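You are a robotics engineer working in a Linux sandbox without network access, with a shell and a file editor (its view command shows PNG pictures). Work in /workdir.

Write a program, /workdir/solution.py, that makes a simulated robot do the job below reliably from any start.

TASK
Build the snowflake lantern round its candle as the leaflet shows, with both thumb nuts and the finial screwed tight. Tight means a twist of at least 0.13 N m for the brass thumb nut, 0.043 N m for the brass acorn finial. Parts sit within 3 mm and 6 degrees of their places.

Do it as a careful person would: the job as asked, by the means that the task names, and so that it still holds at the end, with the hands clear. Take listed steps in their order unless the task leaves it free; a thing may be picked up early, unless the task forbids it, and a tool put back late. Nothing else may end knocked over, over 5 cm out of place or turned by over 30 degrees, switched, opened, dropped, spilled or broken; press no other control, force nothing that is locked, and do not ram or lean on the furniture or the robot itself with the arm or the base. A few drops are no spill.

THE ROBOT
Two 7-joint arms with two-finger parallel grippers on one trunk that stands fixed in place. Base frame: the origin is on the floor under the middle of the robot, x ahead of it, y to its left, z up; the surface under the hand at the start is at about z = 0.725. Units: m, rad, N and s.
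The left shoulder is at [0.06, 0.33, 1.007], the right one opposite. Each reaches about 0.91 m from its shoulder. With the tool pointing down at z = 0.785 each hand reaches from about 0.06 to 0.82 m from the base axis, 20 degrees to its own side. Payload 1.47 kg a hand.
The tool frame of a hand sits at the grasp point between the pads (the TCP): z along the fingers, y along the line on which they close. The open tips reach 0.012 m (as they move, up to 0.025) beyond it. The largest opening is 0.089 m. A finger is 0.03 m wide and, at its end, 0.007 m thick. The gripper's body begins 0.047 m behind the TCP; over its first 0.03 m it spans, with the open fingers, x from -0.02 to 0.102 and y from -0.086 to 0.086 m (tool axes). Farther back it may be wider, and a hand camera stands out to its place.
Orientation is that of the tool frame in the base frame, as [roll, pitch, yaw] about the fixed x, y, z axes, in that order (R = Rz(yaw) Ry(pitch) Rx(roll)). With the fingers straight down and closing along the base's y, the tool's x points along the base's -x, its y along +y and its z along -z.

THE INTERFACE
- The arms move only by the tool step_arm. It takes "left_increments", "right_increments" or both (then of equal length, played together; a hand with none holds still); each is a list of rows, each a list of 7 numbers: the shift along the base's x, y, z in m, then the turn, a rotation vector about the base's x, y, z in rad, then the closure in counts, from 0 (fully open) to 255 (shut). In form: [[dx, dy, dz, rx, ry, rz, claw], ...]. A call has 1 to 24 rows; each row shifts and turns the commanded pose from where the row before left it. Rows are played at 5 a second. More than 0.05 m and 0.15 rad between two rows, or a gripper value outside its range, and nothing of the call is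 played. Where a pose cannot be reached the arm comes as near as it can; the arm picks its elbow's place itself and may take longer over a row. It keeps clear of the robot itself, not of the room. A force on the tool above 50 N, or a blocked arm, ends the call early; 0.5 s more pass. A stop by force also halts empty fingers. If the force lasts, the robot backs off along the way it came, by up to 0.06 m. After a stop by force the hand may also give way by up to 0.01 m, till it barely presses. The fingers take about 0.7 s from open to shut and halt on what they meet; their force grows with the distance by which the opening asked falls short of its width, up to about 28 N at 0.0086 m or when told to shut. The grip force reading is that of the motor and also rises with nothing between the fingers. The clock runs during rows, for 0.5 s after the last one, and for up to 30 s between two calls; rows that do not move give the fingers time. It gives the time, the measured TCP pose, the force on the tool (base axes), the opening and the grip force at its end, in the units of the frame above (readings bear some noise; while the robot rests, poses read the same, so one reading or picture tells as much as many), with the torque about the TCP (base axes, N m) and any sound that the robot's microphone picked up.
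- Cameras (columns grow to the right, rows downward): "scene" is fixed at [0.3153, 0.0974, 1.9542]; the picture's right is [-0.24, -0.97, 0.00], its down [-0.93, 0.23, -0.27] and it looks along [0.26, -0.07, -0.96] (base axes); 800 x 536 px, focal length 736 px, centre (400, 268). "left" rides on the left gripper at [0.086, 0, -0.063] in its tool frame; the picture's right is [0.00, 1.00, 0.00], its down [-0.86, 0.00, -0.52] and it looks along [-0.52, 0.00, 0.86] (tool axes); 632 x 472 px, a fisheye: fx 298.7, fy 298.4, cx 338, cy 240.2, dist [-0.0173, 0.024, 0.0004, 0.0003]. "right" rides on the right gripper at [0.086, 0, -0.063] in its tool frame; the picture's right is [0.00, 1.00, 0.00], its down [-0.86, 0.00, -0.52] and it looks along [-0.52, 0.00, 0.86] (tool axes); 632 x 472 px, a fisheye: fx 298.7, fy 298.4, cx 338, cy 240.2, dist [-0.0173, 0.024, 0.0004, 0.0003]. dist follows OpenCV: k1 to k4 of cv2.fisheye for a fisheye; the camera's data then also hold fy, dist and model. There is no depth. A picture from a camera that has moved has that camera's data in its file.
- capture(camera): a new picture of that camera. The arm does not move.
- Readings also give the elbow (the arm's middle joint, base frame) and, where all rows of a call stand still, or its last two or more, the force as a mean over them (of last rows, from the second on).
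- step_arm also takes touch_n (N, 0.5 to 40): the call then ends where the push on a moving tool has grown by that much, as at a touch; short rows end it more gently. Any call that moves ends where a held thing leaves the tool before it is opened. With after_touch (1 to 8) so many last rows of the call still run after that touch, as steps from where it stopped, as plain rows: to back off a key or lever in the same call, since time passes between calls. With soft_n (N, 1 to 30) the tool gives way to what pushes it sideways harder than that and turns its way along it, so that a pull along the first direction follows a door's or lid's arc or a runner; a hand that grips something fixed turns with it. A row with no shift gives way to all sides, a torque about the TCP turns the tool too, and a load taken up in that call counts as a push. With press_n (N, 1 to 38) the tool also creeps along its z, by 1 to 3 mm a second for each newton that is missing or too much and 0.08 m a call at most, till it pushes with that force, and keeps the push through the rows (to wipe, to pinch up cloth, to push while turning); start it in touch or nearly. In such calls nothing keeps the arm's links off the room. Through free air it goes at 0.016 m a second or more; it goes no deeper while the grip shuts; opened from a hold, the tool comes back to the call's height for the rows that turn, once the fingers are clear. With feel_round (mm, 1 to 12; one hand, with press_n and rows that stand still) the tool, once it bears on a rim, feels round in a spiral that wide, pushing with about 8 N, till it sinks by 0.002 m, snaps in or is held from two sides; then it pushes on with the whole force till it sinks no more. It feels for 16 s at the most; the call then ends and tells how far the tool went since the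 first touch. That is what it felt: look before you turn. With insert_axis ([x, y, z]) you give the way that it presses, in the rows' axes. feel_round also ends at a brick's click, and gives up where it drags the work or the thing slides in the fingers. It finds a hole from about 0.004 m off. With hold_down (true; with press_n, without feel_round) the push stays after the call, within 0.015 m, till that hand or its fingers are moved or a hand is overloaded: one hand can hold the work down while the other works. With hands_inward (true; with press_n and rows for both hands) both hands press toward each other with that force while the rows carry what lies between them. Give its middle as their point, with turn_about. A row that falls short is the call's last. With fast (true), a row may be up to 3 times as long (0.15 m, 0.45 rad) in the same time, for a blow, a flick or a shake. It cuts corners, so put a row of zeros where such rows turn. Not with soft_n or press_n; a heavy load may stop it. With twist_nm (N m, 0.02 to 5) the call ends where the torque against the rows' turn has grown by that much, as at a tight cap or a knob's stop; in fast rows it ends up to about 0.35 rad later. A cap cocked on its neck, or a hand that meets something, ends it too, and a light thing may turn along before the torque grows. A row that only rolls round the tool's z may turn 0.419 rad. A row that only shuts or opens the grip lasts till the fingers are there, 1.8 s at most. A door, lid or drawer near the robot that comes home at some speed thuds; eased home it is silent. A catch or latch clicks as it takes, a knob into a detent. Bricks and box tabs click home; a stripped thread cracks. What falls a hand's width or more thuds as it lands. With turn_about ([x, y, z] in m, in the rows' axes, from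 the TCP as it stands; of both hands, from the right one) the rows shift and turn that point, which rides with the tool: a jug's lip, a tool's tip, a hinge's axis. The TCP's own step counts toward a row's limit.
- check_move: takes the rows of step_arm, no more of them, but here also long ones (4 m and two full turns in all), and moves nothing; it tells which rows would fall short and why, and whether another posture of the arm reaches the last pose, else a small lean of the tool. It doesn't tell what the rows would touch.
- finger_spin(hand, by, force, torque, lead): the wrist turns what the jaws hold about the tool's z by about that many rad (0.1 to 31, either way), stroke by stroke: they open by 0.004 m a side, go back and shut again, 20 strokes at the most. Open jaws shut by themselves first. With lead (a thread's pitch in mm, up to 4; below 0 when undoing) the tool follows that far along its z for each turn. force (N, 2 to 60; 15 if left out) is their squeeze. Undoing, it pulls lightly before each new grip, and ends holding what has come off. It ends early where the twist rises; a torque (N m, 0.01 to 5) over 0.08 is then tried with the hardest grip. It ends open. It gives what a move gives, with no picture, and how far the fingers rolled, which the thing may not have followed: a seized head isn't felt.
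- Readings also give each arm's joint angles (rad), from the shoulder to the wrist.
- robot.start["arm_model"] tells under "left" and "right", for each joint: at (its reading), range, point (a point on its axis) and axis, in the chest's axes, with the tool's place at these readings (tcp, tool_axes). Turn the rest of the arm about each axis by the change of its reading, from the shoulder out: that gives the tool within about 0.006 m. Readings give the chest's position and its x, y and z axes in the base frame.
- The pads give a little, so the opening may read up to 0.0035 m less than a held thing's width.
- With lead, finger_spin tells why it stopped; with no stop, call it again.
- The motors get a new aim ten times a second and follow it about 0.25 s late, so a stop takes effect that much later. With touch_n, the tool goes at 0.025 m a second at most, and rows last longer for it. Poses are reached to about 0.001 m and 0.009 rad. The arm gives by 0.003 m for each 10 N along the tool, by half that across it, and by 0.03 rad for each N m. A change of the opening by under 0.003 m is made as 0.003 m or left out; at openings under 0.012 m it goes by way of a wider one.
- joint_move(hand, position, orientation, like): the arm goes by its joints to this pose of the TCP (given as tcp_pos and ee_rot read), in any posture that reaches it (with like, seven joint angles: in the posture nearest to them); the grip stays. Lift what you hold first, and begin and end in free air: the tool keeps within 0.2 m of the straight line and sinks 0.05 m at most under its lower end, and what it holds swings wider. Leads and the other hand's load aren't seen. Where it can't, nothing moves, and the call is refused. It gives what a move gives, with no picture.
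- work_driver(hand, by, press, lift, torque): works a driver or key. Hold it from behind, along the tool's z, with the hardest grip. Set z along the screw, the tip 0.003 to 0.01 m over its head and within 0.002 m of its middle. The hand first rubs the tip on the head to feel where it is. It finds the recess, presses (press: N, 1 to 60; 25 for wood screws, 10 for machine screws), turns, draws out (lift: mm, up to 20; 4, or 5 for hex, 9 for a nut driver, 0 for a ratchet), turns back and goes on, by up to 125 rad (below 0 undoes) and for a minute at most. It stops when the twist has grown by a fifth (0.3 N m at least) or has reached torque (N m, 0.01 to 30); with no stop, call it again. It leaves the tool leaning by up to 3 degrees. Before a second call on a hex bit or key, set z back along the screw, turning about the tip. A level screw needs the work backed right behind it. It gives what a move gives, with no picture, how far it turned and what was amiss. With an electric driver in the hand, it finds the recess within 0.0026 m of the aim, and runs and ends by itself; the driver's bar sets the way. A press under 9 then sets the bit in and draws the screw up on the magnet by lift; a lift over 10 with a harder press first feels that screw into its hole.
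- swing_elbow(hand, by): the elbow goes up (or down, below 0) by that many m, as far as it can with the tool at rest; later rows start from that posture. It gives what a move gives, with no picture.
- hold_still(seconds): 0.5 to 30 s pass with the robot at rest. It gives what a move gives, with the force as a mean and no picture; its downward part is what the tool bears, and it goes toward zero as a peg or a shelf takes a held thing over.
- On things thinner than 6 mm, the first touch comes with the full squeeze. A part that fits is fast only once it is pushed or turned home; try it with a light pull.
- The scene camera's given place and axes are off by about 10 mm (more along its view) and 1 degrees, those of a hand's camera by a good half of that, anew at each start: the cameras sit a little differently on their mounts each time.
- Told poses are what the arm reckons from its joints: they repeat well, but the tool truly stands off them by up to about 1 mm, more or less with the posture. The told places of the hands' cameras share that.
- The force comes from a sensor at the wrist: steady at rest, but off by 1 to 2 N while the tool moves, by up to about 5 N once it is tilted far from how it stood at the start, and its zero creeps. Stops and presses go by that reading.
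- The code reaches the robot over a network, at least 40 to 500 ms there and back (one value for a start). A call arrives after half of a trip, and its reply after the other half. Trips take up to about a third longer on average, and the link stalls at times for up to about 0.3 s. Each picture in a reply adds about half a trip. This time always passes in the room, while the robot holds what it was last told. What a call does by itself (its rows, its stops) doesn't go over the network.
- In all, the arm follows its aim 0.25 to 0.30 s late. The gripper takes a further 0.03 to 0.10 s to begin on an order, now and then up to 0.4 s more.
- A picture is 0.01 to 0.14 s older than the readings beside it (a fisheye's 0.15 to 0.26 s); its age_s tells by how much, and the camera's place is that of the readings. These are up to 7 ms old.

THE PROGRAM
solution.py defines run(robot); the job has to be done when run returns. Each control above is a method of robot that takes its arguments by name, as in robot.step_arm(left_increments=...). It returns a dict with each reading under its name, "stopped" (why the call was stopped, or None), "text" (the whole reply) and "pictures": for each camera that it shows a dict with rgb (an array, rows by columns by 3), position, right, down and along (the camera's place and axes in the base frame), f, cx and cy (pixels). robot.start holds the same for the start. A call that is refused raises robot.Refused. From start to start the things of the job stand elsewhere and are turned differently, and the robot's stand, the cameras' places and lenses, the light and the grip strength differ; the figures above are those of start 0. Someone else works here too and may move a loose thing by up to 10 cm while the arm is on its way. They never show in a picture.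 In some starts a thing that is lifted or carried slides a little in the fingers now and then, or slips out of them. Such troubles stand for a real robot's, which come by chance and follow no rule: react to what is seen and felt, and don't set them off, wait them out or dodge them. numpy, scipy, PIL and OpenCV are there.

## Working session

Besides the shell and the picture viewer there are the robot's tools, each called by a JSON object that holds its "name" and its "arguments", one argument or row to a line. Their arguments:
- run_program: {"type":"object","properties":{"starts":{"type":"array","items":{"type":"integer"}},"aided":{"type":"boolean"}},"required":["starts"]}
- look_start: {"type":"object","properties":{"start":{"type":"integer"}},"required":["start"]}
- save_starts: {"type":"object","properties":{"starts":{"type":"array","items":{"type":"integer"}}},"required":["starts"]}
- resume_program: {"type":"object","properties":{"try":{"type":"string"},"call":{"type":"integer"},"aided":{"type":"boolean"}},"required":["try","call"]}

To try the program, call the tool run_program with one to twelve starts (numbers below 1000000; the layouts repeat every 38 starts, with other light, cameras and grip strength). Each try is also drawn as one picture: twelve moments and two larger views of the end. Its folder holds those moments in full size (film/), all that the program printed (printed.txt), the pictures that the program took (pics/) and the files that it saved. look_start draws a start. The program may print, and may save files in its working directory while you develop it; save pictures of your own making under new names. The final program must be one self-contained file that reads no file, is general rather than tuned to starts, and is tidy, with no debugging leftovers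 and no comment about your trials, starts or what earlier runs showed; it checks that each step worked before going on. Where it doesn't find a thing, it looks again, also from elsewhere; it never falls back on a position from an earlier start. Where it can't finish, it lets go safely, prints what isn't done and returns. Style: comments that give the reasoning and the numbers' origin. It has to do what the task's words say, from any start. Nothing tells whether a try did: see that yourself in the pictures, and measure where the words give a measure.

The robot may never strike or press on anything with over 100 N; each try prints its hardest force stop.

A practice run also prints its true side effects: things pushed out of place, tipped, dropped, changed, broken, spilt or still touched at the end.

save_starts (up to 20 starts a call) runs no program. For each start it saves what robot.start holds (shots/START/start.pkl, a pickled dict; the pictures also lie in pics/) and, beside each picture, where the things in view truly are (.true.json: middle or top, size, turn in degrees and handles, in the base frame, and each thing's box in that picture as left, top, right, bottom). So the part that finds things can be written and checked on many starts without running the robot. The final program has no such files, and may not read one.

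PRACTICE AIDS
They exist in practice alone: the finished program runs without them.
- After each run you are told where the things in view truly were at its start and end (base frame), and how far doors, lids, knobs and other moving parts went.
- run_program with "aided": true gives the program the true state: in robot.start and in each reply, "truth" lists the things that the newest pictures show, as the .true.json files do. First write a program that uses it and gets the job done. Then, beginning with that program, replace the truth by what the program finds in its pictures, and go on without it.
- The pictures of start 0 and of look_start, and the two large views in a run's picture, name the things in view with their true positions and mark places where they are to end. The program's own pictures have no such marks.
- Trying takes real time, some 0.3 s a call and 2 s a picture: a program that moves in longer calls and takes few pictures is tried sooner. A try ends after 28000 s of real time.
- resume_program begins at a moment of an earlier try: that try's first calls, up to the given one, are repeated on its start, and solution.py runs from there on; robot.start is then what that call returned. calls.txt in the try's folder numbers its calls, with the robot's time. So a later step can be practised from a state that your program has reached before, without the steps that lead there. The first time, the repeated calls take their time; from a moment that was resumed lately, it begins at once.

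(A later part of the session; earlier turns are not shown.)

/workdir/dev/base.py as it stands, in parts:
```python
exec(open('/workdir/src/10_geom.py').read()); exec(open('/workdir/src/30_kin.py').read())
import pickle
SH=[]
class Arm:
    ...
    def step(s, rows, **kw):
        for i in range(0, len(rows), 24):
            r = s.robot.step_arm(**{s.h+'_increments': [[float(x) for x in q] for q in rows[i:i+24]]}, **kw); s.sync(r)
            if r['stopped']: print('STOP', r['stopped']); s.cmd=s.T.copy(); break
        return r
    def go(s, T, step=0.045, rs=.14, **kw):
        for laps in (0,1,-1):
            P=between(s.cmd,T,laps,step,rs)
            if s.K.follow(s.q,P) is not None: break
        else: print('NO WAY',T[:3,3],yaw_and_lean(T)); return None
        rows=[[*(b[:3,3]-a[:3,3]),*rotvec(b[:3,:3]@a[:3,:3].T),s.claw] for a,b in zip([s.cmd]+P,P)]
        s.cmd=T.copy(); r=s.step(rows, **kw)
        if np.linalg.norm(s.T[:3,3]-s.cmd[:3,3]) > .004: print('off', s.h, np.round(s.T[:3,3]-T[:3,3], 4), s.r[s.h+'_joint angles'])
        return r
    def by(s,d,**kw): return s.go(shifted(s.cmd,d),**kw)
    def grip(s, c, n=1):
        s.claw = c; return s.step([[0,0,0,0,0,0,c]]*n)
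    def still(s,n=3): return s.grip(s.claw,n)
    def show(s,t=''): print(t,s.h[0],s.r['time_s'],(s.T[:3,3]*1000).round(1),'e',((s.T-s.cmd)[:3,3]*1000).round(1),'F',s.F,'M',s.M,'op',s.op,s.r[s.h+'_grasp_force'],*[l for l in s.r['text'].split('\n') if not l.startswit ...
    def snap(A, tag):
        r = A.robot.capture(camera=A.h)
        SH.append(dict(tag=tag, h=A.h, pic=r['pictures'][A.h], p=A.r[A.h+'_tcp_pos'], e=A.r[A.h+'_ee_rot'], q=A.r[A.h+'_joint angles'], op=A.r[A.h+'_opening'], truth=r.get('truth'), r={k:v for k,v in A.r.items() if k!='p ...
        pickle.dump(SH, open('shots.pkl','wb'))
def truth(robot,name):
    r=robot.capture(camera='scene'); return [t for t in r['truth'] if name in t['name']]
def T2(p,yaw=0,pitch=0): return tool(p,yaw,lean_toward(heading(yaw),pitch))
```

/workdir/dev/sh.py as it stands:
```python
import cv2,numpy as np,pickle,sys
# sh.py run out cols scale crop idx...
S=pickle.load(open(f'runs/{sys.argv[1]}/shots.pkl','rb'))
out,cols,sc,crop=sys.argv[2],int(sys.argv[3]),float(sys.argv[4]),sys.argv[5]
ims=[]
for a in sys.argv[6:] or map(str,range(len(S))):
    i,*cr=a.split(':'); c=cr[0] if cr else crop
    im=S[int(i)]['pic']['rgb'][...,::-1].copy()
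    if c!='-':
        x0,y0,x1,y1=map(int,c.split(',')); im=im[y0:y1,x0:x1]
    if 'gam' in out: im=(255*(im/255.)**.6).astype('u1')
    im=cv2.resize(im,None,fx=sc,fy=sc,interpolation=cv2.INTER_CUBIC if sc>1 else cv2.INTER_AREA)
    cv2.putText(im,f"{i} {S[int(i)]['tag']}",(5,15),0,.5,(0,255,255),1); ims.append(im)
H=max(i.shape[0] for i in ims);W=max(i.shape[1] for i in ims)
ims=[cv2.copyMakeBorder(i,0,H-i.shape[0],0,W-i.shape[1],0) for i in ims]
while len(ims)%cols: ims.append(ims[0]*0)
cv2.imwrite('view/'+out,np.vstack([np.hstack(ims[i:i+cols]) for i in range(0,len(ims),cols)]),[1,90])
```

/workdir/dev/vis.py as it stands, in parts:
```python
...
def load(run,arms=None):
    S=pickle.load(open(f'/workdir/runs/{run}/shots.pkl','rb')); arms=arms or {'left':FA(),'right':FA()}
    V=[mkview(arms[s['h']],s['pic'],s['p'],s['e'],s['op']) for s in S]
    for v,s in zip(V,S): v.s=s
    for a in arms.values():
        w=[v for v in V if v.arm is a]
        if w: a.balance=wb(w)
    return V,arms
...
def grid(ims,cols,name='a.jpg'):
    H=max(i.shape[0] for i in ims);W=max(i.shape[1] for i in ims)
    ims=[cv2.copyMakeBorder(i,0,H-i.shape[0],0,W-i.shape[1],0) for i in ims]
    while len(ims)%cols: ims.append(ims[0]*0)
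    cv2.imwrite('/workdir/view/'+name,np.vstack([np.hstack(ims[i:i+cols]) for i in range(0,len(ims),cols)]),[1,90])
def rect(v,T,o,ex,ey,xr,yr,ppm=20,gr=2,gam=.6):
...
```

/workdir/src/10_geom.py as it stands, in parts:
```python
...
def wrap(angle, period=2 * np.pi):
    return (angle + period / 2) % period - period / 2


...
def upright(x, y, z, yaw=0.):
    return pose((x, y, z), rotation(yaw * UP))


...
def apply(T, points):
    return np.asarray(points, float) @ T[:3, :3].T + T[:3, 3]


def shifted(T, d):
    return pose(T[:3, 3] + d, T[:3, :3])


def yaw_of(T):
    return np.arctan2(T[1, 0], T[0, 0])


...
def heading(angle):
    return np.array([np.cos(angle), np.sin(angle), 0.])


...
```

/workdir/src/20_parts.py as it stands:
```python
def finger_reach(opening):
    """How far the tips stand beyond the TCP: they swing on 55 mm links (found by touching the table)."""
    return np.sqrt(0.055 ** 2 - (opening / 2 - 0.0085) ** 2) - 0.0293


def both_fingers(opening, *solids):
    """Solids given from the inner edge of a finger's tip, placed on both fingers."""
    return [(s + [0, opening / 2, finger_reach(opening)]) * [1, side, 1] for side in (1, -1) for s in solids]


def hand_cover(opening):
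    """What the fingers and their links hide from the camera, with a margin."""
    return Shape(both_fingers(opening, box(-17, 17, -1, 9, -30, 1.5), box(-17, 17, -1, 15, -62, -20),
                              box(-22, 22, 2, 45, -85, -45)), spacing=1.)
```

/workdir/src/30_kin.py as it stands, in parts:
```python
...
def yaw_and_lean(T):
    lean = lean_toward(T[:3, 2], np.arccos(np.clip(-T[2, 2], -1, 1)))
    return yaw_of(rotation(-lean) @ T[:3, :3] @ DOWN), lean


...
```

View /workdir/view/a.jpg

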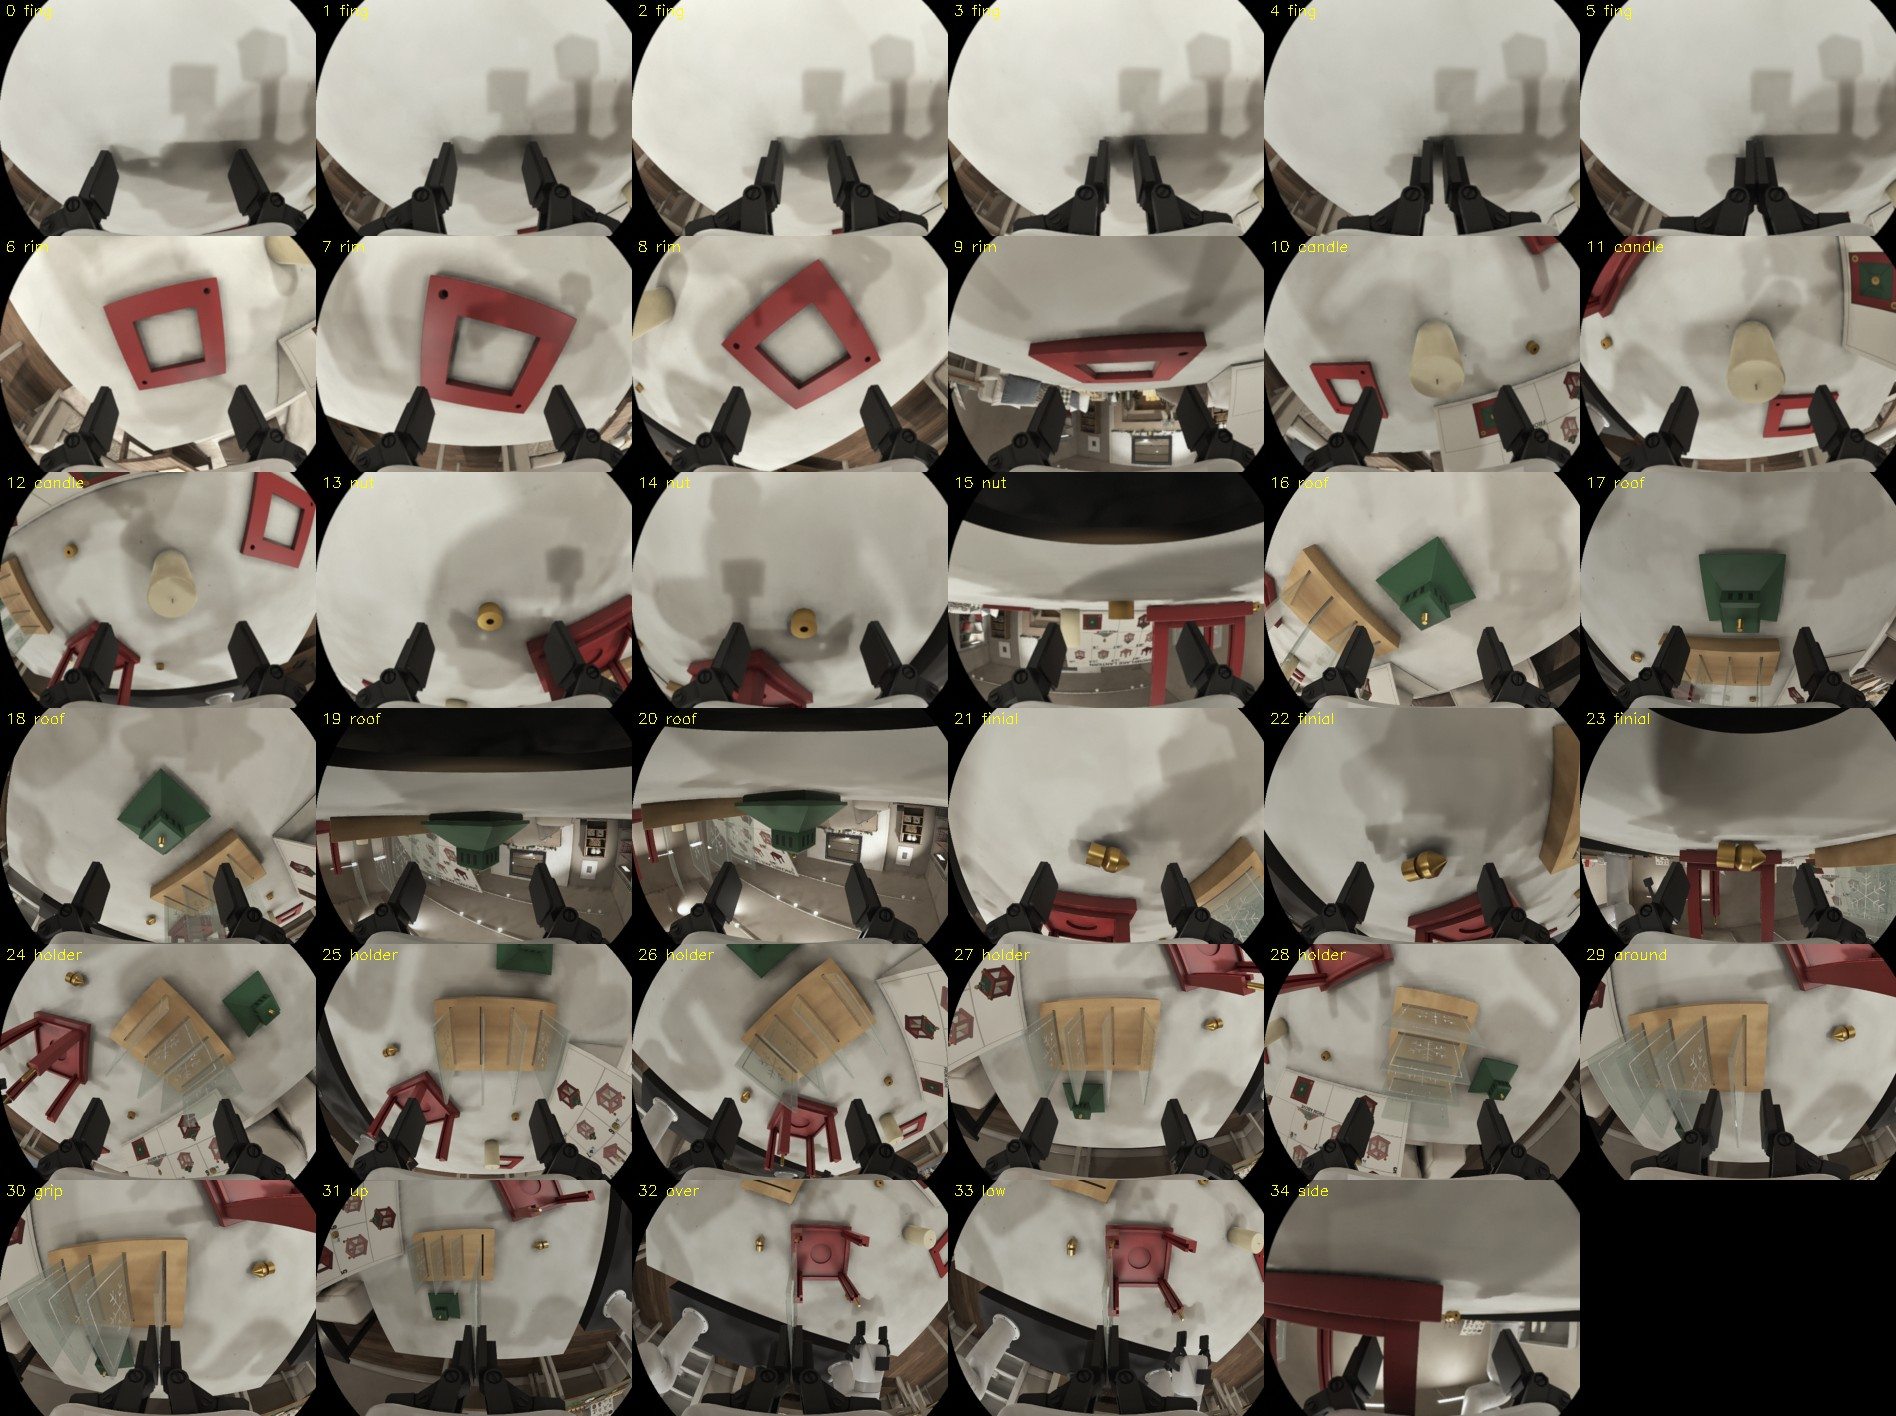

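View /workdir/view/b.jpg

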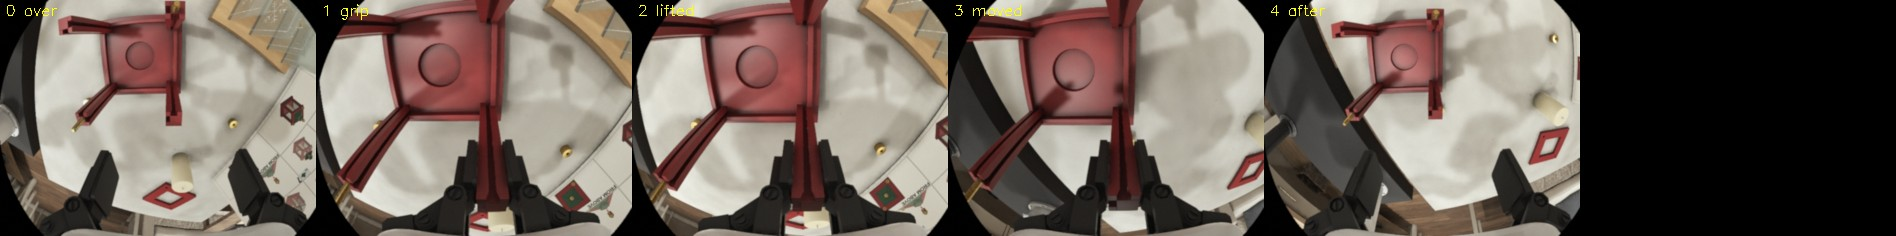

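View /workdir/view/c.jpg

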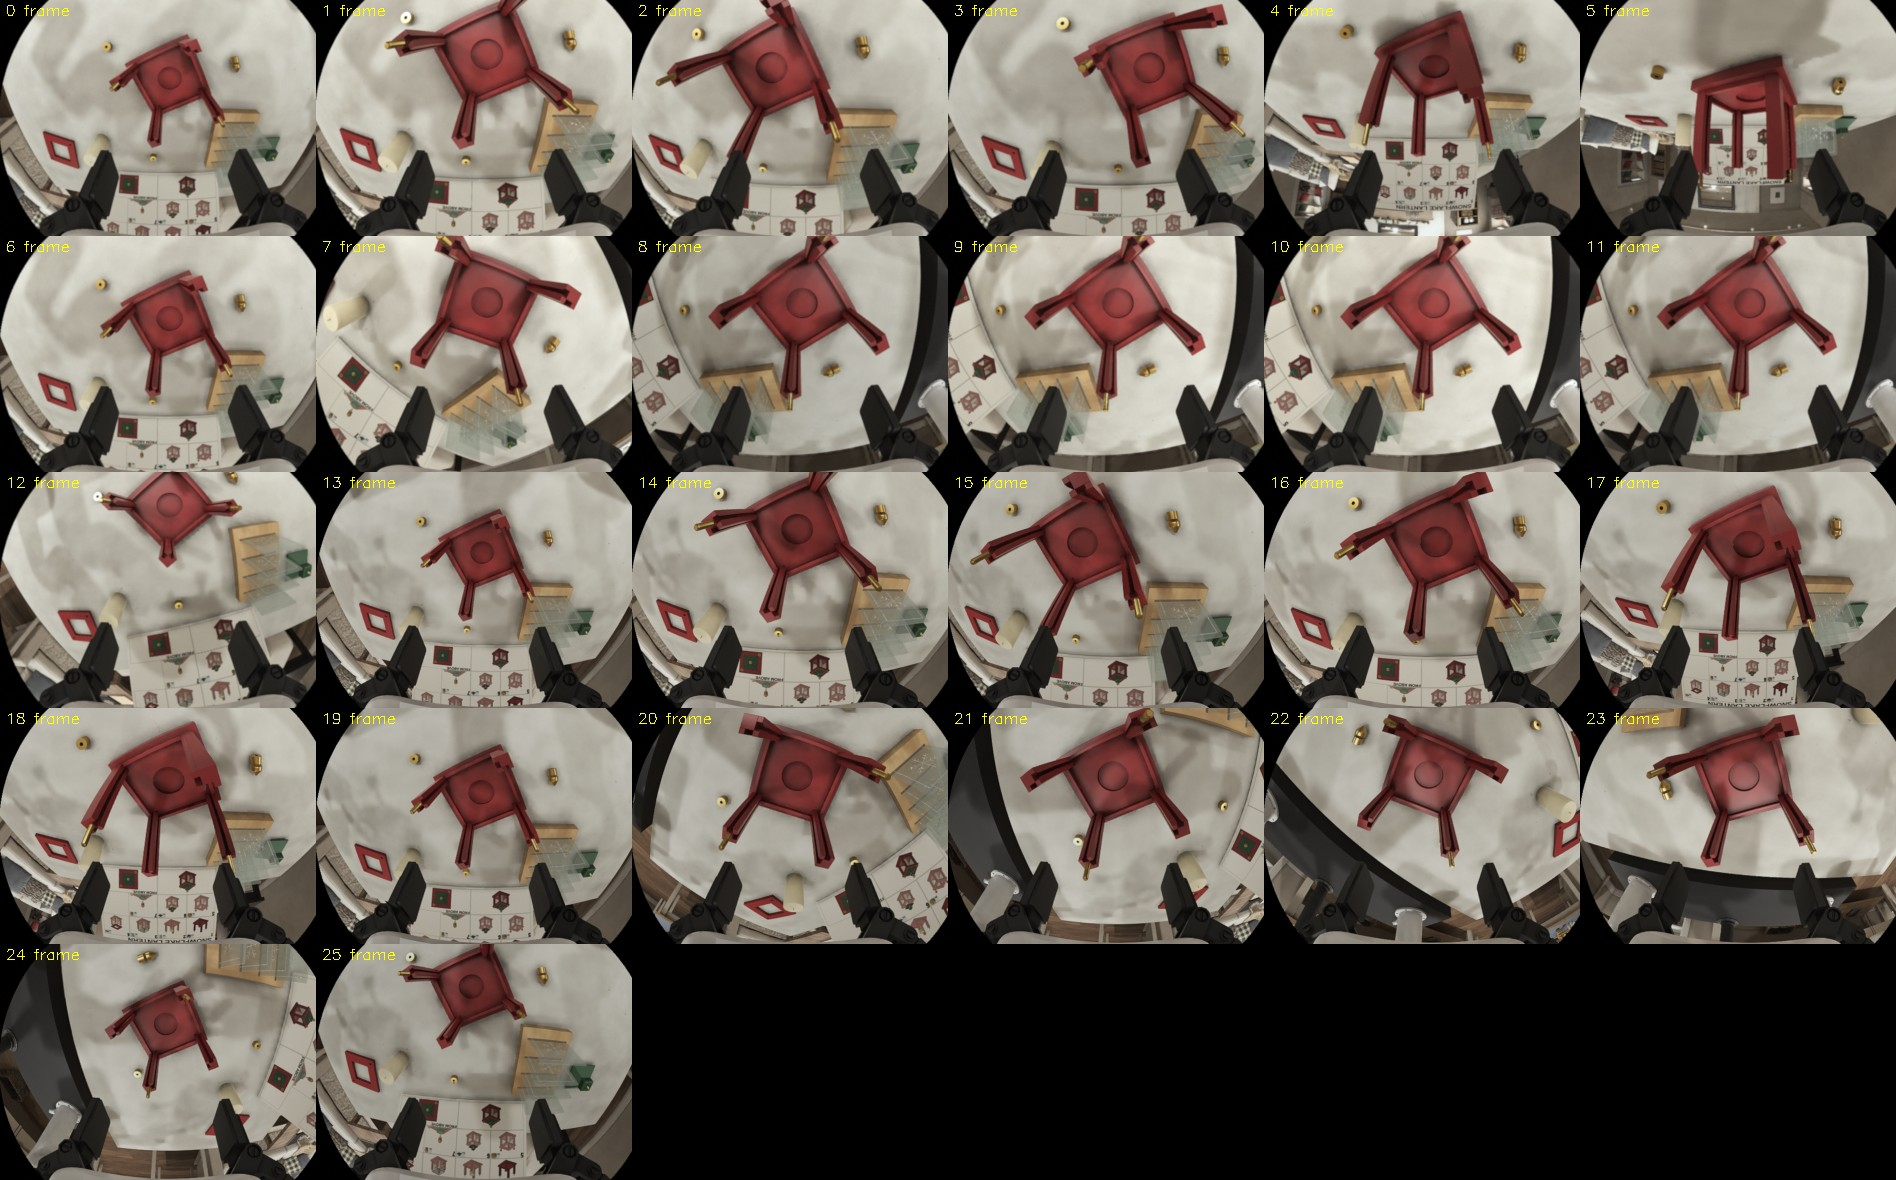

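```bash
cd /workdir; python - <<'E'
s=open('dev/base.py').read()
s=s.replace("exec(open('/workdir/src/30_kin.py').read())","exec(open('/workdir/src/20_parts.py').read()); exec(open('/workdir/src/30_kin.py').read())")
s=s.replace("print('off', s.h, np.round(s.T[:3,3]-T[:3,3], 4), s.r[s.h+'_joint angles'])","""
            if not r['stopped'] and not kw: print('off', s.h, np.round(s.T[:3,3]-T[:3,3], 4), s.r[s.h+'_joint angles']); raise SystemExit""")
s=s.replace("else: print('NO WAY',T[:3,3],yaw_and_lean(T)); return None","else: print('NO WAY',T[:3,3],yaw_and_lean(T)); raise SystemExit")
s=s.replace("if r['stopped']: print('STOP', r['stopped']);","if r['stopped']: print('STOP', r['stopped'][:30]);")
s+='''
def claw(op): return int(np.interp(op,[0,.0081,.0187,.0255,.0328,.0369,.0541,.0889],[255,230,200,180,160,150,100,0]))
def over(A,T,z=.98):
    if A.cmd[2,3]<z: A.by([0,0,z-A.cmd[2,3]])
    A.go(shifted(T,[0,0,max(0,z-T[2,3])]))
'''
open('dev/base.py','w').write(s)
E
cat dev/base.py > solution.py; cat >> solution.py <<'E'
F=upright(.4615,.0007,.725,np.radians(-155.2)); FY=yaw_of(F)
def run(robot):
    A = Arm(robot,'right'); L = Arm(robot,'left')
    A.grip(255)
    y=FY+np.pi
    for tag,p in (('table',[0,.14,0]),('post',[-.056,.063,.146]),('stud',[.056,.056,.17]),('seat',[0,0,.015]),('base',[0,.038,.02])):
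        T=T2(apply(F,p)+[0,0,.0245+.008],y)
        over(A,T); A.go(T,step=.02,touch_n=10); A.still(); A.by([0,0,-.02],step=.001,touch_n=4); A.still(); A.show(tag)
    A.by([0,0,.2]); A.grip(0)
    T=T2([.648,-.204,.812],y); over(A,T); A.go(T); A.still(); A.snap('c0'); A.grip(255); A.still(); A.show('candle'); A.snap('c1')
    T=T2(apply(F,[0,0,.087+.028]),y); over(A,T,1.0); A.still(); A.snap('c2'); A.go(T,step=.01,touch_n=6); A.still(); A.show('above'); A.snap('c3')
    L.go(T2([.46,.30,.90],-1.57,.5)); L.still(); L.snap('obs')
    A.by([0,0,-.024],step=.001,touch_n=5); A.still(); A.show('seat'); L.snap('obs')
    A.grip(claw(.06)); A.still(); A.show('open'); A.by([0,0,.15]); A.still(); A.snap('c4')
    print(truth(robot,'candle'))
    A.go(T2([.45,-.05,.9+.15],0)); A.grip(0)
    for op in (0,255):
      A.grip(op)
      for yw in (0,-1.57):
        A.go(T2([.36,-.3,.95],yw)); A.still()
        L.go(T2([.36,-.0,1.0],-1.57,.9)); L.still(); L.snap('hand'); SH[-1]['other']=A.T; pickle.dump(SH, open('shots.pkl','wb'))
E
```

```text
(no output)
```

{"name": "run_program", "arguments": {
  "starts": [27],
  "aided": true
}}

```text
start 27: the program ran to its end; ended at 2 s after 1 calls; force stops 0; side effects: none; picture: runs/008_start27/film.png
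truly, at the start (base frame, m): red lantern frame middle [0.462, 0.001, 0.81], turned -155.0 degrees; cream church candle middle [0.648, -0.204, 0.772], turned 117.0 degrees; snowflake pane middle [0.574, 0.183, 0.793], turned -90.0 degrees; snowflake pane middle [0.622, 0.183, 0.793], turned -90.0 degrees; snowflake pane middle [0.666, 0.182, 0.793], turned -90.0 degrees; snowflake pane middle [0.714, 0.182, 0.793], turned -90.0 degrees; red top rim middle [0.707, -0.404, 0.731], turned 75.0 degrees; green lantern roof middle [0.69, 0.341, 0.761], turned -1.0 degrees; brass thumb nut middle [0.708, -0.049, 0.732], turned 71.0 degrees; brass thumb nut middle [0.383, -0.138, 0.732], turned 155.0 degrees; brass acorn finial middle [0.424, 0.154, 0.737], turned -165.0 degrees
truly, at the end (base frame, m): red lantern frame middle [0.462, 0.001, 0.81], turned -155.0 degrees; cream church candle middle [0.648, -0.204, 0.772], turned 117.0 degrees; snowflake pane middle [0.574, 0.183, 0.793], turned -90.0 degrees; snowflake pane middle [0.622, 0.183, 0.793], turned -90.0 degrees; snowflake pane middle [0.666, 0.182, 0.793], turned -90.0 degrees; snowflake pane middle [0.714, 0.182, 0.793], turned -90.0 degrees; red top rim middle [0.707, -0.404, 0.731], turned 75.0 degrees; green lantern roof middle [0.69, 0.341, 0.761], turned -1.0 degrees; brass thumb nut middle [0.708, -0.049, 0.732], turned 71.0 degrees; brass thumb nut middle [0.383, -0.138, 0.732], turned 155.0 degrees; brass acorn finial middle [0.424, 0.154, 0.737], turned -165.0 degrees
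NO WAY [ 0.52022329 -0.12638885  0.98      ] (np.float64(0.4328416544945939), array([ 0., -0.,  0.]))
```

```bash
cd /workdir; sed -i 's/    y=FY+np.pi$/    y=FY+np.pi\/2/; s/A.go(T2(\[.45,-.05,.9+.15\],0))/A.go(T2([.45,-.05,.9+.15],y))/; s/for yw in (0,-1.57)/for yw in (-.6,-1.57,-3.14)/' solution.py; python -c "
import pickle,numpy as np
d=pickle.load(open('shots/27/start.pkl','rb'))
for h in d['arm_model']:
    print(h); 
    for k,v in d['arm_model'][h].items(): print(k,v)
print([k for k in d]); print(d['text'])
"
```

```text
left
at [-0.70633, -0.26128, -0.05533, 2.16316, -0.01484, 1.23796, 2.38656]
range [[-3.05433, 3.05433], [-2.02458, 2.05949], [-3.05433, 3.05433], [-0.05236, 3.15905], [-3.05433, 3.05433], [-1.65806, 3.10669], [-3.05433, 3.05433]]
point [[0.06, 0.33, 0.0], [0.06, 0.33, 0.0], [0.0024, 0.2809, 0.2831], [0.0391, 0.3159, 0.2966], [0.2925, 0.556, 0.2584], [0.2925, 0.556, 0.2584], [0.348, 0.6081, 0.1615]]
axis [[0.0, 0.0, -1.0], [-0.6491, 0.7607, 0.0], [0.1965, 0.1677, -0.9661], [-0.6887, 0.7249, -0.0143], [-0.6887, -0.6479, 0.3254], [-0.6852, 0.7283, -0.0002], [-0.0012, -0.0009, 1.0]]
slides [False, False, False, False, False, False, False]
tcp [0.3481, 0.6083, 0.0117]
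tool_axes [[-1.0, 0.0001, -0.0012], [0.0001, 1.0, 0.0009], [0.0012, 0.0009, -1.0]]
right
at [1.05348, -0.40317, -0.38048, 2.06909, -0.14731, 1.45089, -2.42234]
range [[-3.05433, 3.05433], [-2.02458, 2.05949], [-3.05433, 3.05433], [-0.05236, 3.15905], [-3.05433, 3.05433], [-1.65806, 3.10669], [-3.05433, 3.05433]]
point [[0.06, -0.33, 0.0], [0.06, -0.33, 0.0], [0.0031, -0.4299, 0.2695], [0.0423, -0.4006, 0.2886], [0.3126, -0.1792, 0.3238], [0.3126, -0.1792, 0.3238], [0.3698, -0.1292, 0.2268]]
axis [[0.0, 0.0, 1.0], [-0.8691, 0.4946, 0.0], [-0.1941, -0.341, 0.9198], [-0.6381, 0.7561, 0.1457], [0.7472, 0.6537, -0.1196], [-0.6584, 0.7527, 0.0], [0.0, 0.0, -1.0]]
slides [False, False, False, False, False, False, False]
tcp [0.3698, -0.1292, 0.077]
tool_axes [[-1.0, 0.0006, 0.0], [0.0006, 1.0, 0.0], [0.0, 0.0, -1.0]]
['stopped', 'text', 'time_s', 'left_tcp_pos', 'left_ee_rot', 'left_ft_force', 'left_wrist_torque', 'left_opening', 'left_grasp_force', 'left_joint angles', 'left_elbow', 'right_tcp_pos', 'right_ee_rot', 'right_ft_force', 'right_wrist_torque', 'right_opening', 'right_grasp_force', 'right_joint angles', 'right_elbow', 'chest position', 'chest axes', 'pictures', 'arm_model']
time_s: 0.0
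left_tcp_pos: [0.3481, 0.6084, 1.0188]
left_ee_rot: [3.142, 0.002, 3.142]
left_ft_force: [0.0, 0.0, 0.0]
left_wrist_torque: [0.0, 0.0, 0.0]
left_opening: 0.0889
left_grasp_force: 0.1
left_joint angles: [-0.707, -0.262, -0.056, 2.162, -0.016, 1.237, 2.386]
left_elbow: [0.0389, 0.3159, 1.3041]
right_tcp_pos: [0.3698, -0.1293, 1.084]
right_ee_rot: [3.141, 0.0, -3.141]
right_ft_force: [0.0, 0.0, 0.0]
right_wrist_torque: [0.0, 0.0, 0.0]
right_opening: 0.0889
right_grasp_force: 0.1
right_joint angles: [1.054, -0.403, -0.38, 2.07, -0.147, 1.45, -2.423]
right_elbow: [0.042, -0.4011, 1.2959]
chest position: [-0.0, 0.0, 1.007]
chest axes: [[1.0, -0.0002, 0.0], [0.0002, 1.0, 0.0], [0.0, 0.0, 1.0]]
```

{"name": "run_program", "arguments": {
  "starts": [27],
  "aided": true
}}

```text
start 27: the program ran to its end; ended at 175 s after 92 calls; force stops 0; side effects: none; picture: runs/009_start27/film.png
truly, at the start (base frame, m): red lantern frame middle [0.462, 0.001, 0.81], turned -155.0 degrees; cream church candle middle [0.648, -0.204, 0.772], turned 117.0 degrees; snowflake pane middle [0.574, 0.183, 0.793], turned -90.0 degrees; snowflake pane middle [0.622, 0.183, 0.793], turned -90.0 degrees; snowflake pane middle [0.666, 0.182, 0.793], turned -90.0 degrees; snowflake pane middle [0.714, 0.182, 0.793], turned -90.0 degrees; red top rim middle [0.707, -0.404, 0.731], turned 75.0 degrees; green lantern roof middle [0.69, 0.341, 0.761], turned -1.0 degrees; brass thumb nut middle [0.708, -0.049, 0.732], turned 71.0 degrees; brass thumb nut middle [0.383, -0.138, 0.732], turned 155.0 degrees; brass acorn finial middle [0.424, 0.154, 0.737], turned -165.0 degrees
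truly, at the end (base frame, m): red lantern frame middle [0.462, 0.001, 0.81], turned -155.0 degrees; cream church candle middle [0.461, 0.0, 0.785], turned 117.0 degrees; snowflake pane middle [0.574, 0.183, 0.793], turned -90.0 degrees; snowflake pane middle [0.622, 0.183, 0.793], turned -90.0 degrees; snowflake pane middle [0.666, 0.182, 0.793], turned -90.0 degrees; snowflake pane middle [0.714, 0.182, 0.793], turned -90.0 degrees; red top rim middle [0.707, -0.404, 0.731], turned 75.0 degrees; green lantern roof middle [0.69, 0.341, 0.761], turned -1.0 degrees; brass thumb nut middle [0.708, -0.049, 0.732], turned 71.0 degrees; brass thumb nut middle [0.383, -0.138, 0.732], turned 155.0 degrees; brass acorn finial middle [0.424, 0.154, 0.737], turned -165.0 degrees; pane holder middle [0.644, 0.182, 0.739], turned -90.0 degrees
STOP stopped in row 10 (right hand)
table r 19.4 [ 520.  -126.8  749.3] e [0. 0. 0.] F [-0.2  0.1  0.2] M [-0.02 -0.01  0.  ] op 0.0 22.6
STOP stopped in row 12 (right hand)
post r 32.5 [538.7 -32.7 895.5] e [0.1 0.1 0. ] F [-0.2  0.   0.3] M [-0.01 -0.02  0.01] op 0.0 23.0
STOP stopped in row 11 (right hand)
stud r 45.3 [435.  -72.8 919.4] e [0. 0. 0.] F [-0.2  0.2  0.1] M [-0.04 -0.02  0.01] op 0.0 22.6
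STOP stopped in row 13 (right hand)
seat r 64.5 [4.615e+02 6.000e-01 7.621e+02] e [ 0.1 -0.2  0. ] F [-0.1  0.1  0.2] M [-0.01 -0.02  0.  ] op 0.0 22.6
STOP stopped in row 10 (right hand)
STOP stopped in row 3 (right hand):
base r 79.5 [477.  -34.4 817. ] e [-1.  -0.3  0.4] F [1.6 0.8 0.9] M [-0.09  0.1   0.02] op 0.0 23.0
candle r 91.7 [ 647.1 -204.2  812.4] e [-0.9 -0.2  0.4] F [-0.1  0.3  0. ] M [-0.03 -0.05  0.  ] op 0.0499 27.9
above r 106.5 [4.608e+02 6.000e-01 8.403e+02] e [-0.7 -0.1  0.3] F [-0.3  0.2 -1.6] M [-0.03 -0.04  0.  ] op 0.0499 27.8
STOP stopped in row 19 (right hand)
seat r 118.3 [4.611e+02 4.000e-01 8.254e+02] e [-0.2 -0.3  0. ] F [ 0.5  1.2 -0.8] M [ 0.03 -0.07  0.01] op 0.0499 27.4
open r 121.2 [4.610e+02 4.000e-01 8.254e+02] e [-0.3 -0.3  0. ] F [-0.3  0.1 -0.2] M [-0.03 -0.04  0.01] op 0.0601 0.2
[{'name': 'cream church candle', 'centre': [0.461, 0.0, 0.785], 'size': [0.05, 0.05, 0.095], 'yaw': 117.0, 'tilt': 0, 'foot_top_z': [0.738, 0.833]}]
```

```bash
cd /workdir; python dev/sh.py 009_start27 a.jpg 4 0.75 -
```

```text
(no output)
```

View /workdir/view/a.jpg

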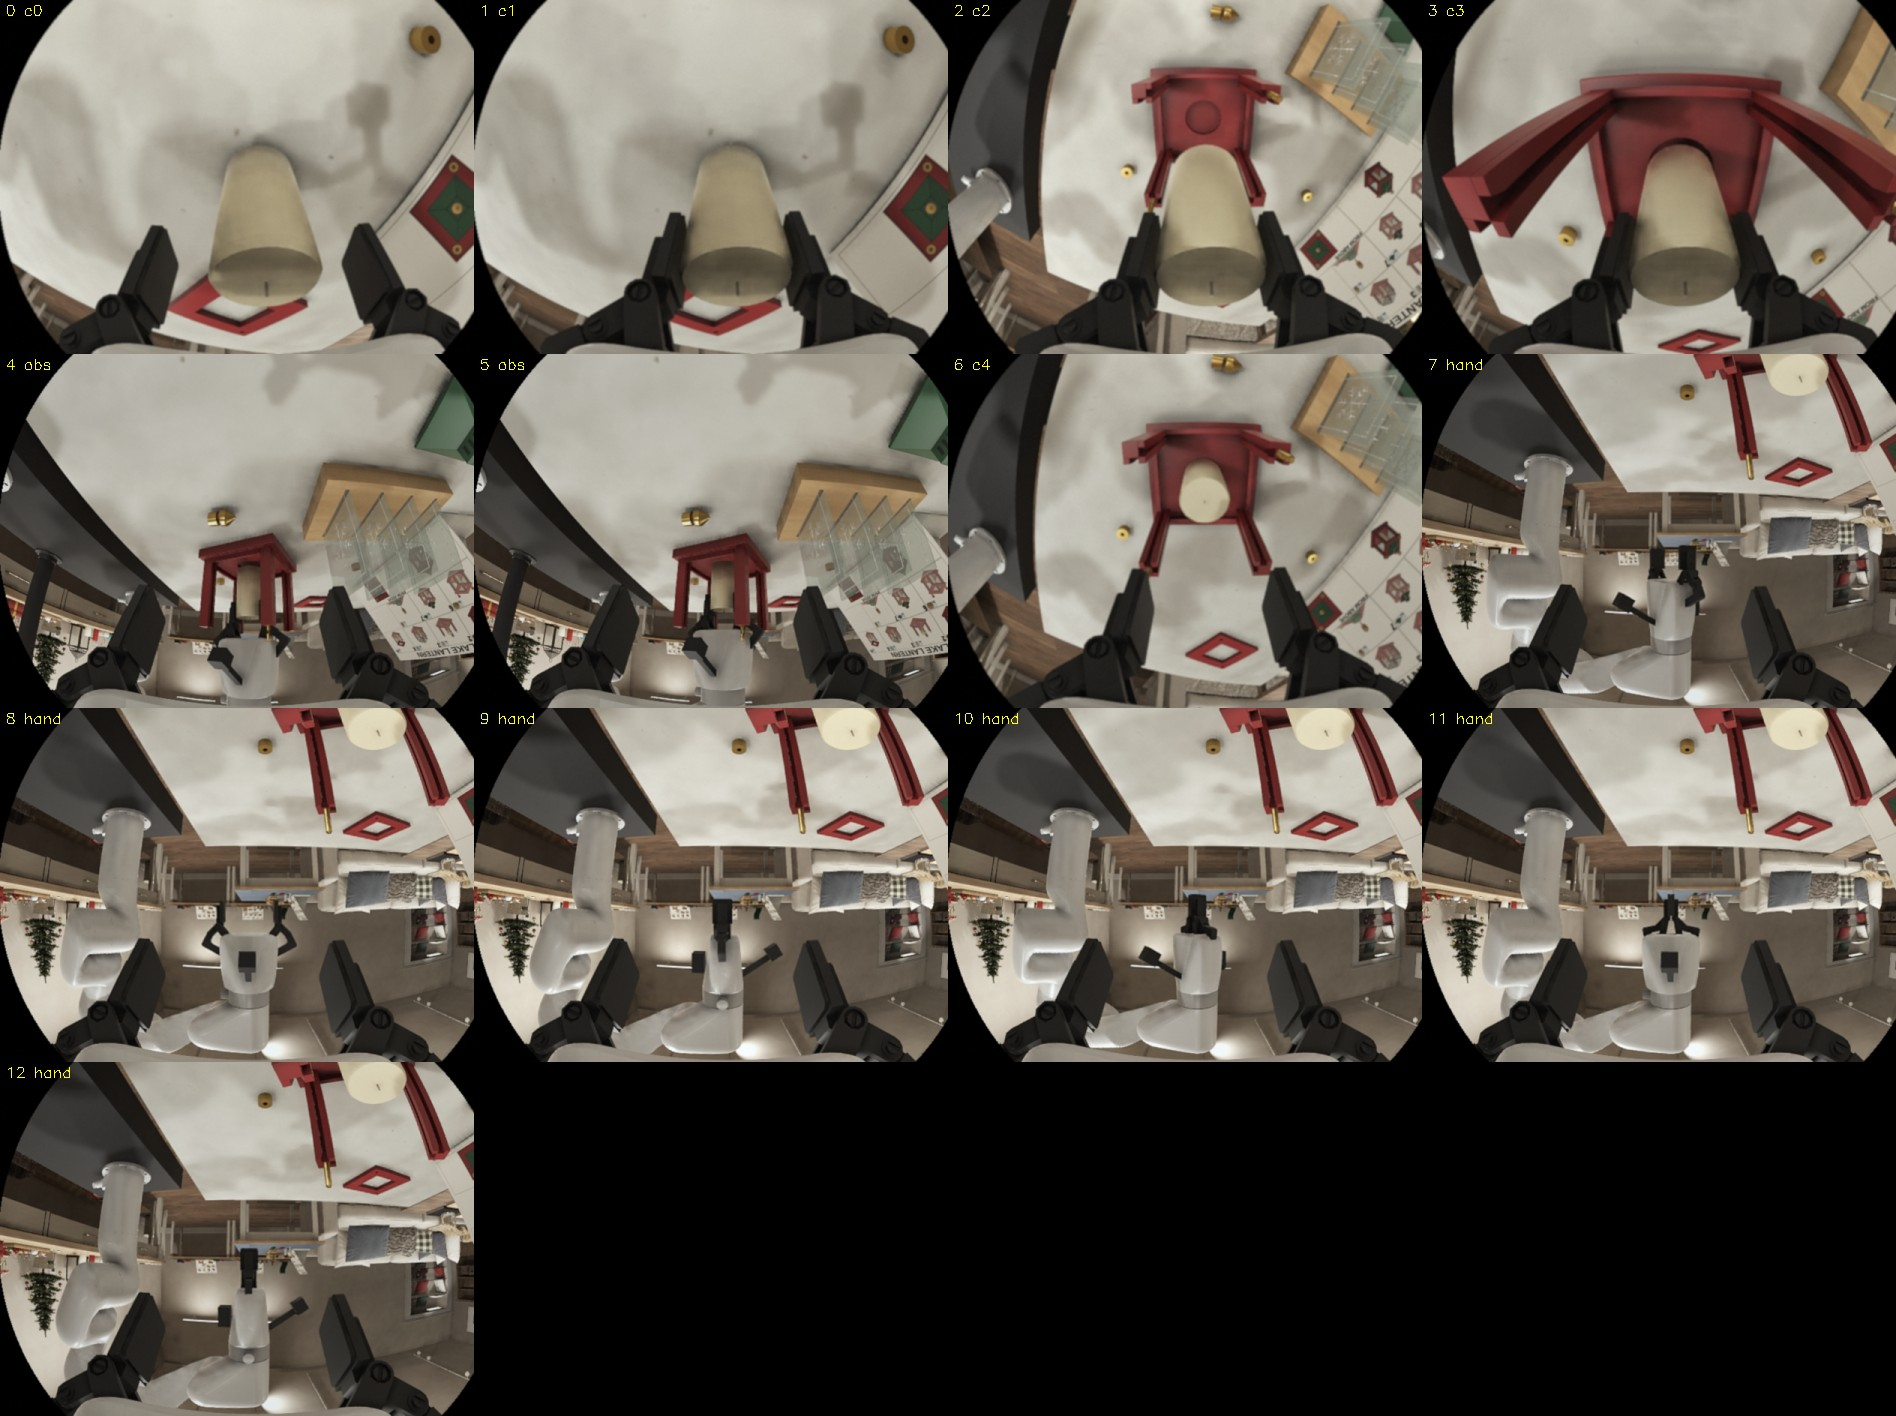

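```bash
cd /workdir; cat > dev/t6.py <<'E'
exec(open('dev/vis.py').read())
V,arms=load('009_start27'); G,M=pickle.load(open('dev/ba2.pkl','rb'))
for h in arms: arms[h].mount=M[h]
ims=[]
for k,ex in ((8,Y),(9,X),(11,Y)):
    ims.append(rect(V[k],V[k].s['other'],[0,0,0],ex,-Z,(-150,150),(-40,320),2,20,.7))
grid(ims,3)
E
python dev/t6.py
cat dev/base.py > solution.py; cat >> solution.py <<'E'
F=upright(.4615,.0007,.725,np.radians(-155.2)); FY=yaw_of(F)
def run(robot):
    A = Arm(robot,'right'); L = Arm(robot,'left')
    A.grip(0); L.grip(0)
    A.go(T2([.36,-.4,1.0],-1.57));
    P=[t['centre'] for t in truth(robot,'snowflake pane')]; print(P)
    L.go(T2([.45,.2,1.05],-1.57))
    for k,(x,y) in enumerate([(.574,.1825),(.622,.1825),(.666,.1825),(.714,.1825)]):
        L.grip(160); T=T2([x,y,.86],-np.pi/2); over(L,T,1.04); L.go(shifted(T,[0,0,.04])); L.go(T,step=.01,touch_n=5); L.still(); L.grip(255); L.still(); L.show('grip')
        L.by([0,0,.04],step=.01); L.by([0,0,.14]); L.still(); L.show('up')
        a=FY+k*np.pi/2; c=F[:3,3]+.056*heading(a)
        yw=min((a+np.pi/2,a-np.pi/2),key=lambda y:abs(wrap(y+2.0)))
        T=T2(c+[0,0,.146+.129+.004],yw); over(L,T,1.04); L.go(T); L.still(); L.snap('low')
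        r=L.by([0,0,-.025],step=.001,touch_n=3); L.still(); L.show('in')
        if r['stopped']: return
        r=L.by([0,0,-.112],step=.005,touch_n=4); L.still(); L.show('down'); L.snap('down')
        L.grip(200); L.still(); L.by([0,0,.06]); L.snap('left')
    print(truth(robot,'pane'))
E
```

```text
(no output)
```

View /workdir/view/a.jpg

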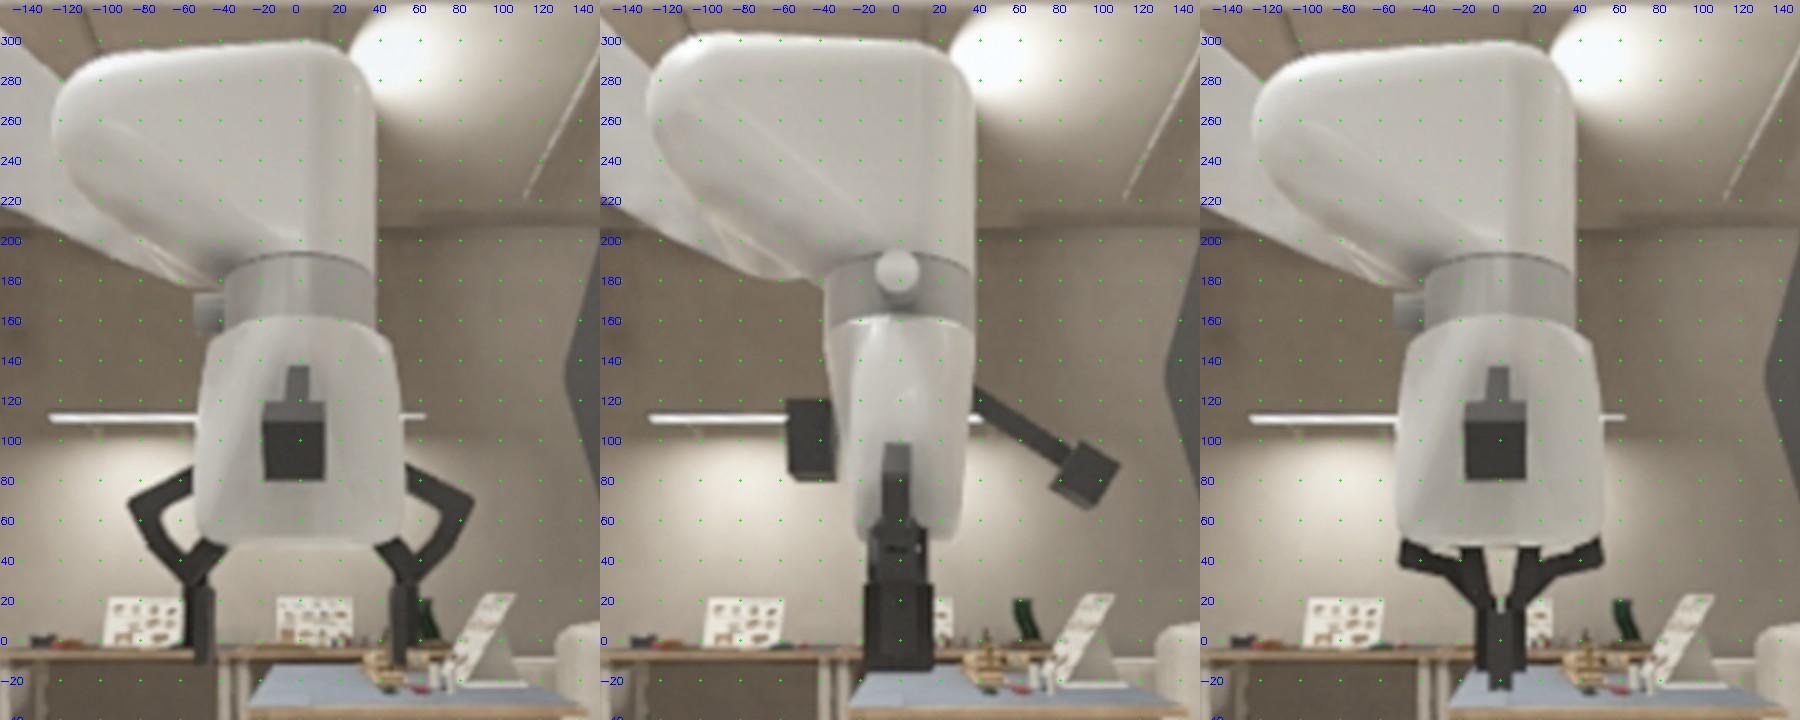

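{"name": "resume_program", "arguments": {
  "try": "009_start27",
  "call": 92,
  "aided": true
}}

```text
start 27: the program ran to its end; ended at 316 s after 81 calls; force stops 0; side effects: none; picture: runs/010_start27/film.png
truly, at the start (base frame, m): red lantern frame middle [0.462, 0.001, 0.81], turned -155.0 degrees; cream church candle middle [0.648, -0.204, 0.772], turned 117.0 degrees; snowflake pane middle [0.574, 0.183, 0.793], turned -90.0 degrees; snowflake pane middle [0.622, 0.183, 0.793], turned -90.0 degrees; snowflake pane middle [0.666, 0.182, 0.793], turned -90.0 degrees; snowflake pane middle [0.714, 0.182, 0.793], turned -90.0 degrees; red top rim middle [0.707, -0.404, 0.731], turned 75.0 degrees; green lantern roof middle [0.69, 0.341, 0.761], turned -1.0 degrees; brass thumb nut middle [0.708, -0.049, 0.732], turned 71.0 degrees; brass thumb nut middle [0.383, -0.138, 0.732], turned 155.0 degrees; brass acorn finial middle [0.424, 0.154, 0.737], turned -165.0 degrees
truly, at the end (base frame, m): red lantern frame middle [0.462, 0.001, 0.81], turned -155.0 degrees; cream church candle middle [0.461, 0.0, 0.785], turned 117.0 degrees; snowflake pane middle [0.41, -0.022, 0.807], turned -65.0 degrees; snowflake pane middle [0.485, -0.05, 0.807], turned -155.0 degrees; snowflake pane middle [0.512, 0.025, 0.807], turned -65.0 degrees; snowflake pane middle [0.712, 0.182, 0.793], turned -90.0 degrees; red top rim middle [0.707, -0.404, 0.731], turned 75.0 degrees; green lantern roof middle [0.69, 0.341, 0.761], turned -1.0 degrees; brass thumb nut middle [0.708, -0.049, 0.732], turned 71.0 degrees; brass thumb nut middle [0.383, -0.138, 0.732], turned 155.0 degrees; brass acorn finial middle [0.424, 0.154, 0.737], turned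 -165.0 degrees; pane holder middle [0.642, 0.183, 0.739], turned -90.0 degrees; snowflake lantern leaflet middle [0.885, -0.04, 0.858], turned -91.0 degrees
[[0.574, 0.183, 0.793], [0.622, 0.183, 0.793], [0.666, 0.182, 0.793], [0.714, 0.182, 0.793]]
grip l 195.9 [574.1 182.5 860.5] e [0.1 0.  0.5] F [-1.8 -0.5  0.3] M [ 0.06  0.12 -0.08] op 0.0031 24.7
up l 200.8 [ 574.2  183.  1040.7] e [0.2 0.5 0.7] F [ 0.  -0.5 -0.9] M [0.07 0.   0.  ] op 0.0029 25.3
in l 214.0 [411.5 -22.9 979. ] e [ 0.8 -0.1  0. ] F [ 0.2 -0.4 -0.6] M [0.04 0.02 0.  ] op 0.0029 25.0
STOP stopped in row 23 (left hand):
down l 221.6 [411.6 -22.7 874.6] e [-0.1 -0.1  0. ] F [-0.5 -0.1  0.3] M [ 0.05 -0.06  0.01] op 0.0029 25.1
grip l 240.8 [621.5 181.8 859.5] e [-0.5 -0.7 -0.5] F [-0.4 -0.3  0.5] M [ 0.03  0.01 -0.01] op 0.0029 25.4
up l 245.6 [ 620.7  182.1 1039.1] e [-1.3 -0.4 -0.9] F [-0.4 -0.3 -0.9] M [ 0.04 -0.06  0.  ] op 0.0029 25.1
in l 259.4 [484.6 -50.2 977.7] e [-0.4 -0.1 -1.3] F [ 0.  -0.4 -0.8] M [0.06 0.   0.01] op 0.0029 24.6
STOP stopped in row 23 (left hand):
down l 266.2 [484.4 -49.9 873.5] e [-0.6  0.5  0.4] F [ 0.9 -0.8  0.3] M [-0.03 -0.03 -0.05] op 0.0029 25.3
grip l 283.9 [665.6 182.9 860.7] e [-0.4  0.4  0.7] F [ 1.2 -0.1  0.2] M [ 0.01 -0.22 -0.03] op 0.0029 25.2
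up l 288.8 [ 664.9  183.1 1039.9] e [-1.1  0.6 -0.1] F [-0.1 -0.2 -0.9] M [ 0.03 -0.02  0.  ] op 0.0029 24.7
in l 301.6 [512.2  25.  978.7] e [-0.1  0.8 -0.3] F [ 0.2 -0.7 -0.6] M [ 0.1  -0.01  0.01] op 0.0029 25.2
STOP stopped in row 23 (left hand):
down l 308.4 [512.5  24.9 874.5] e [-0.2  0.4  0. ] F [ 2.6 -0.7  0.2] M [-0.01 -0.02  0.04] op 0.0029 24.9
NO WAY [0.714  0.1825 1.04  ] (np.float64(-1.5707963267948963), array([ 0., -0.,  0.]))
```

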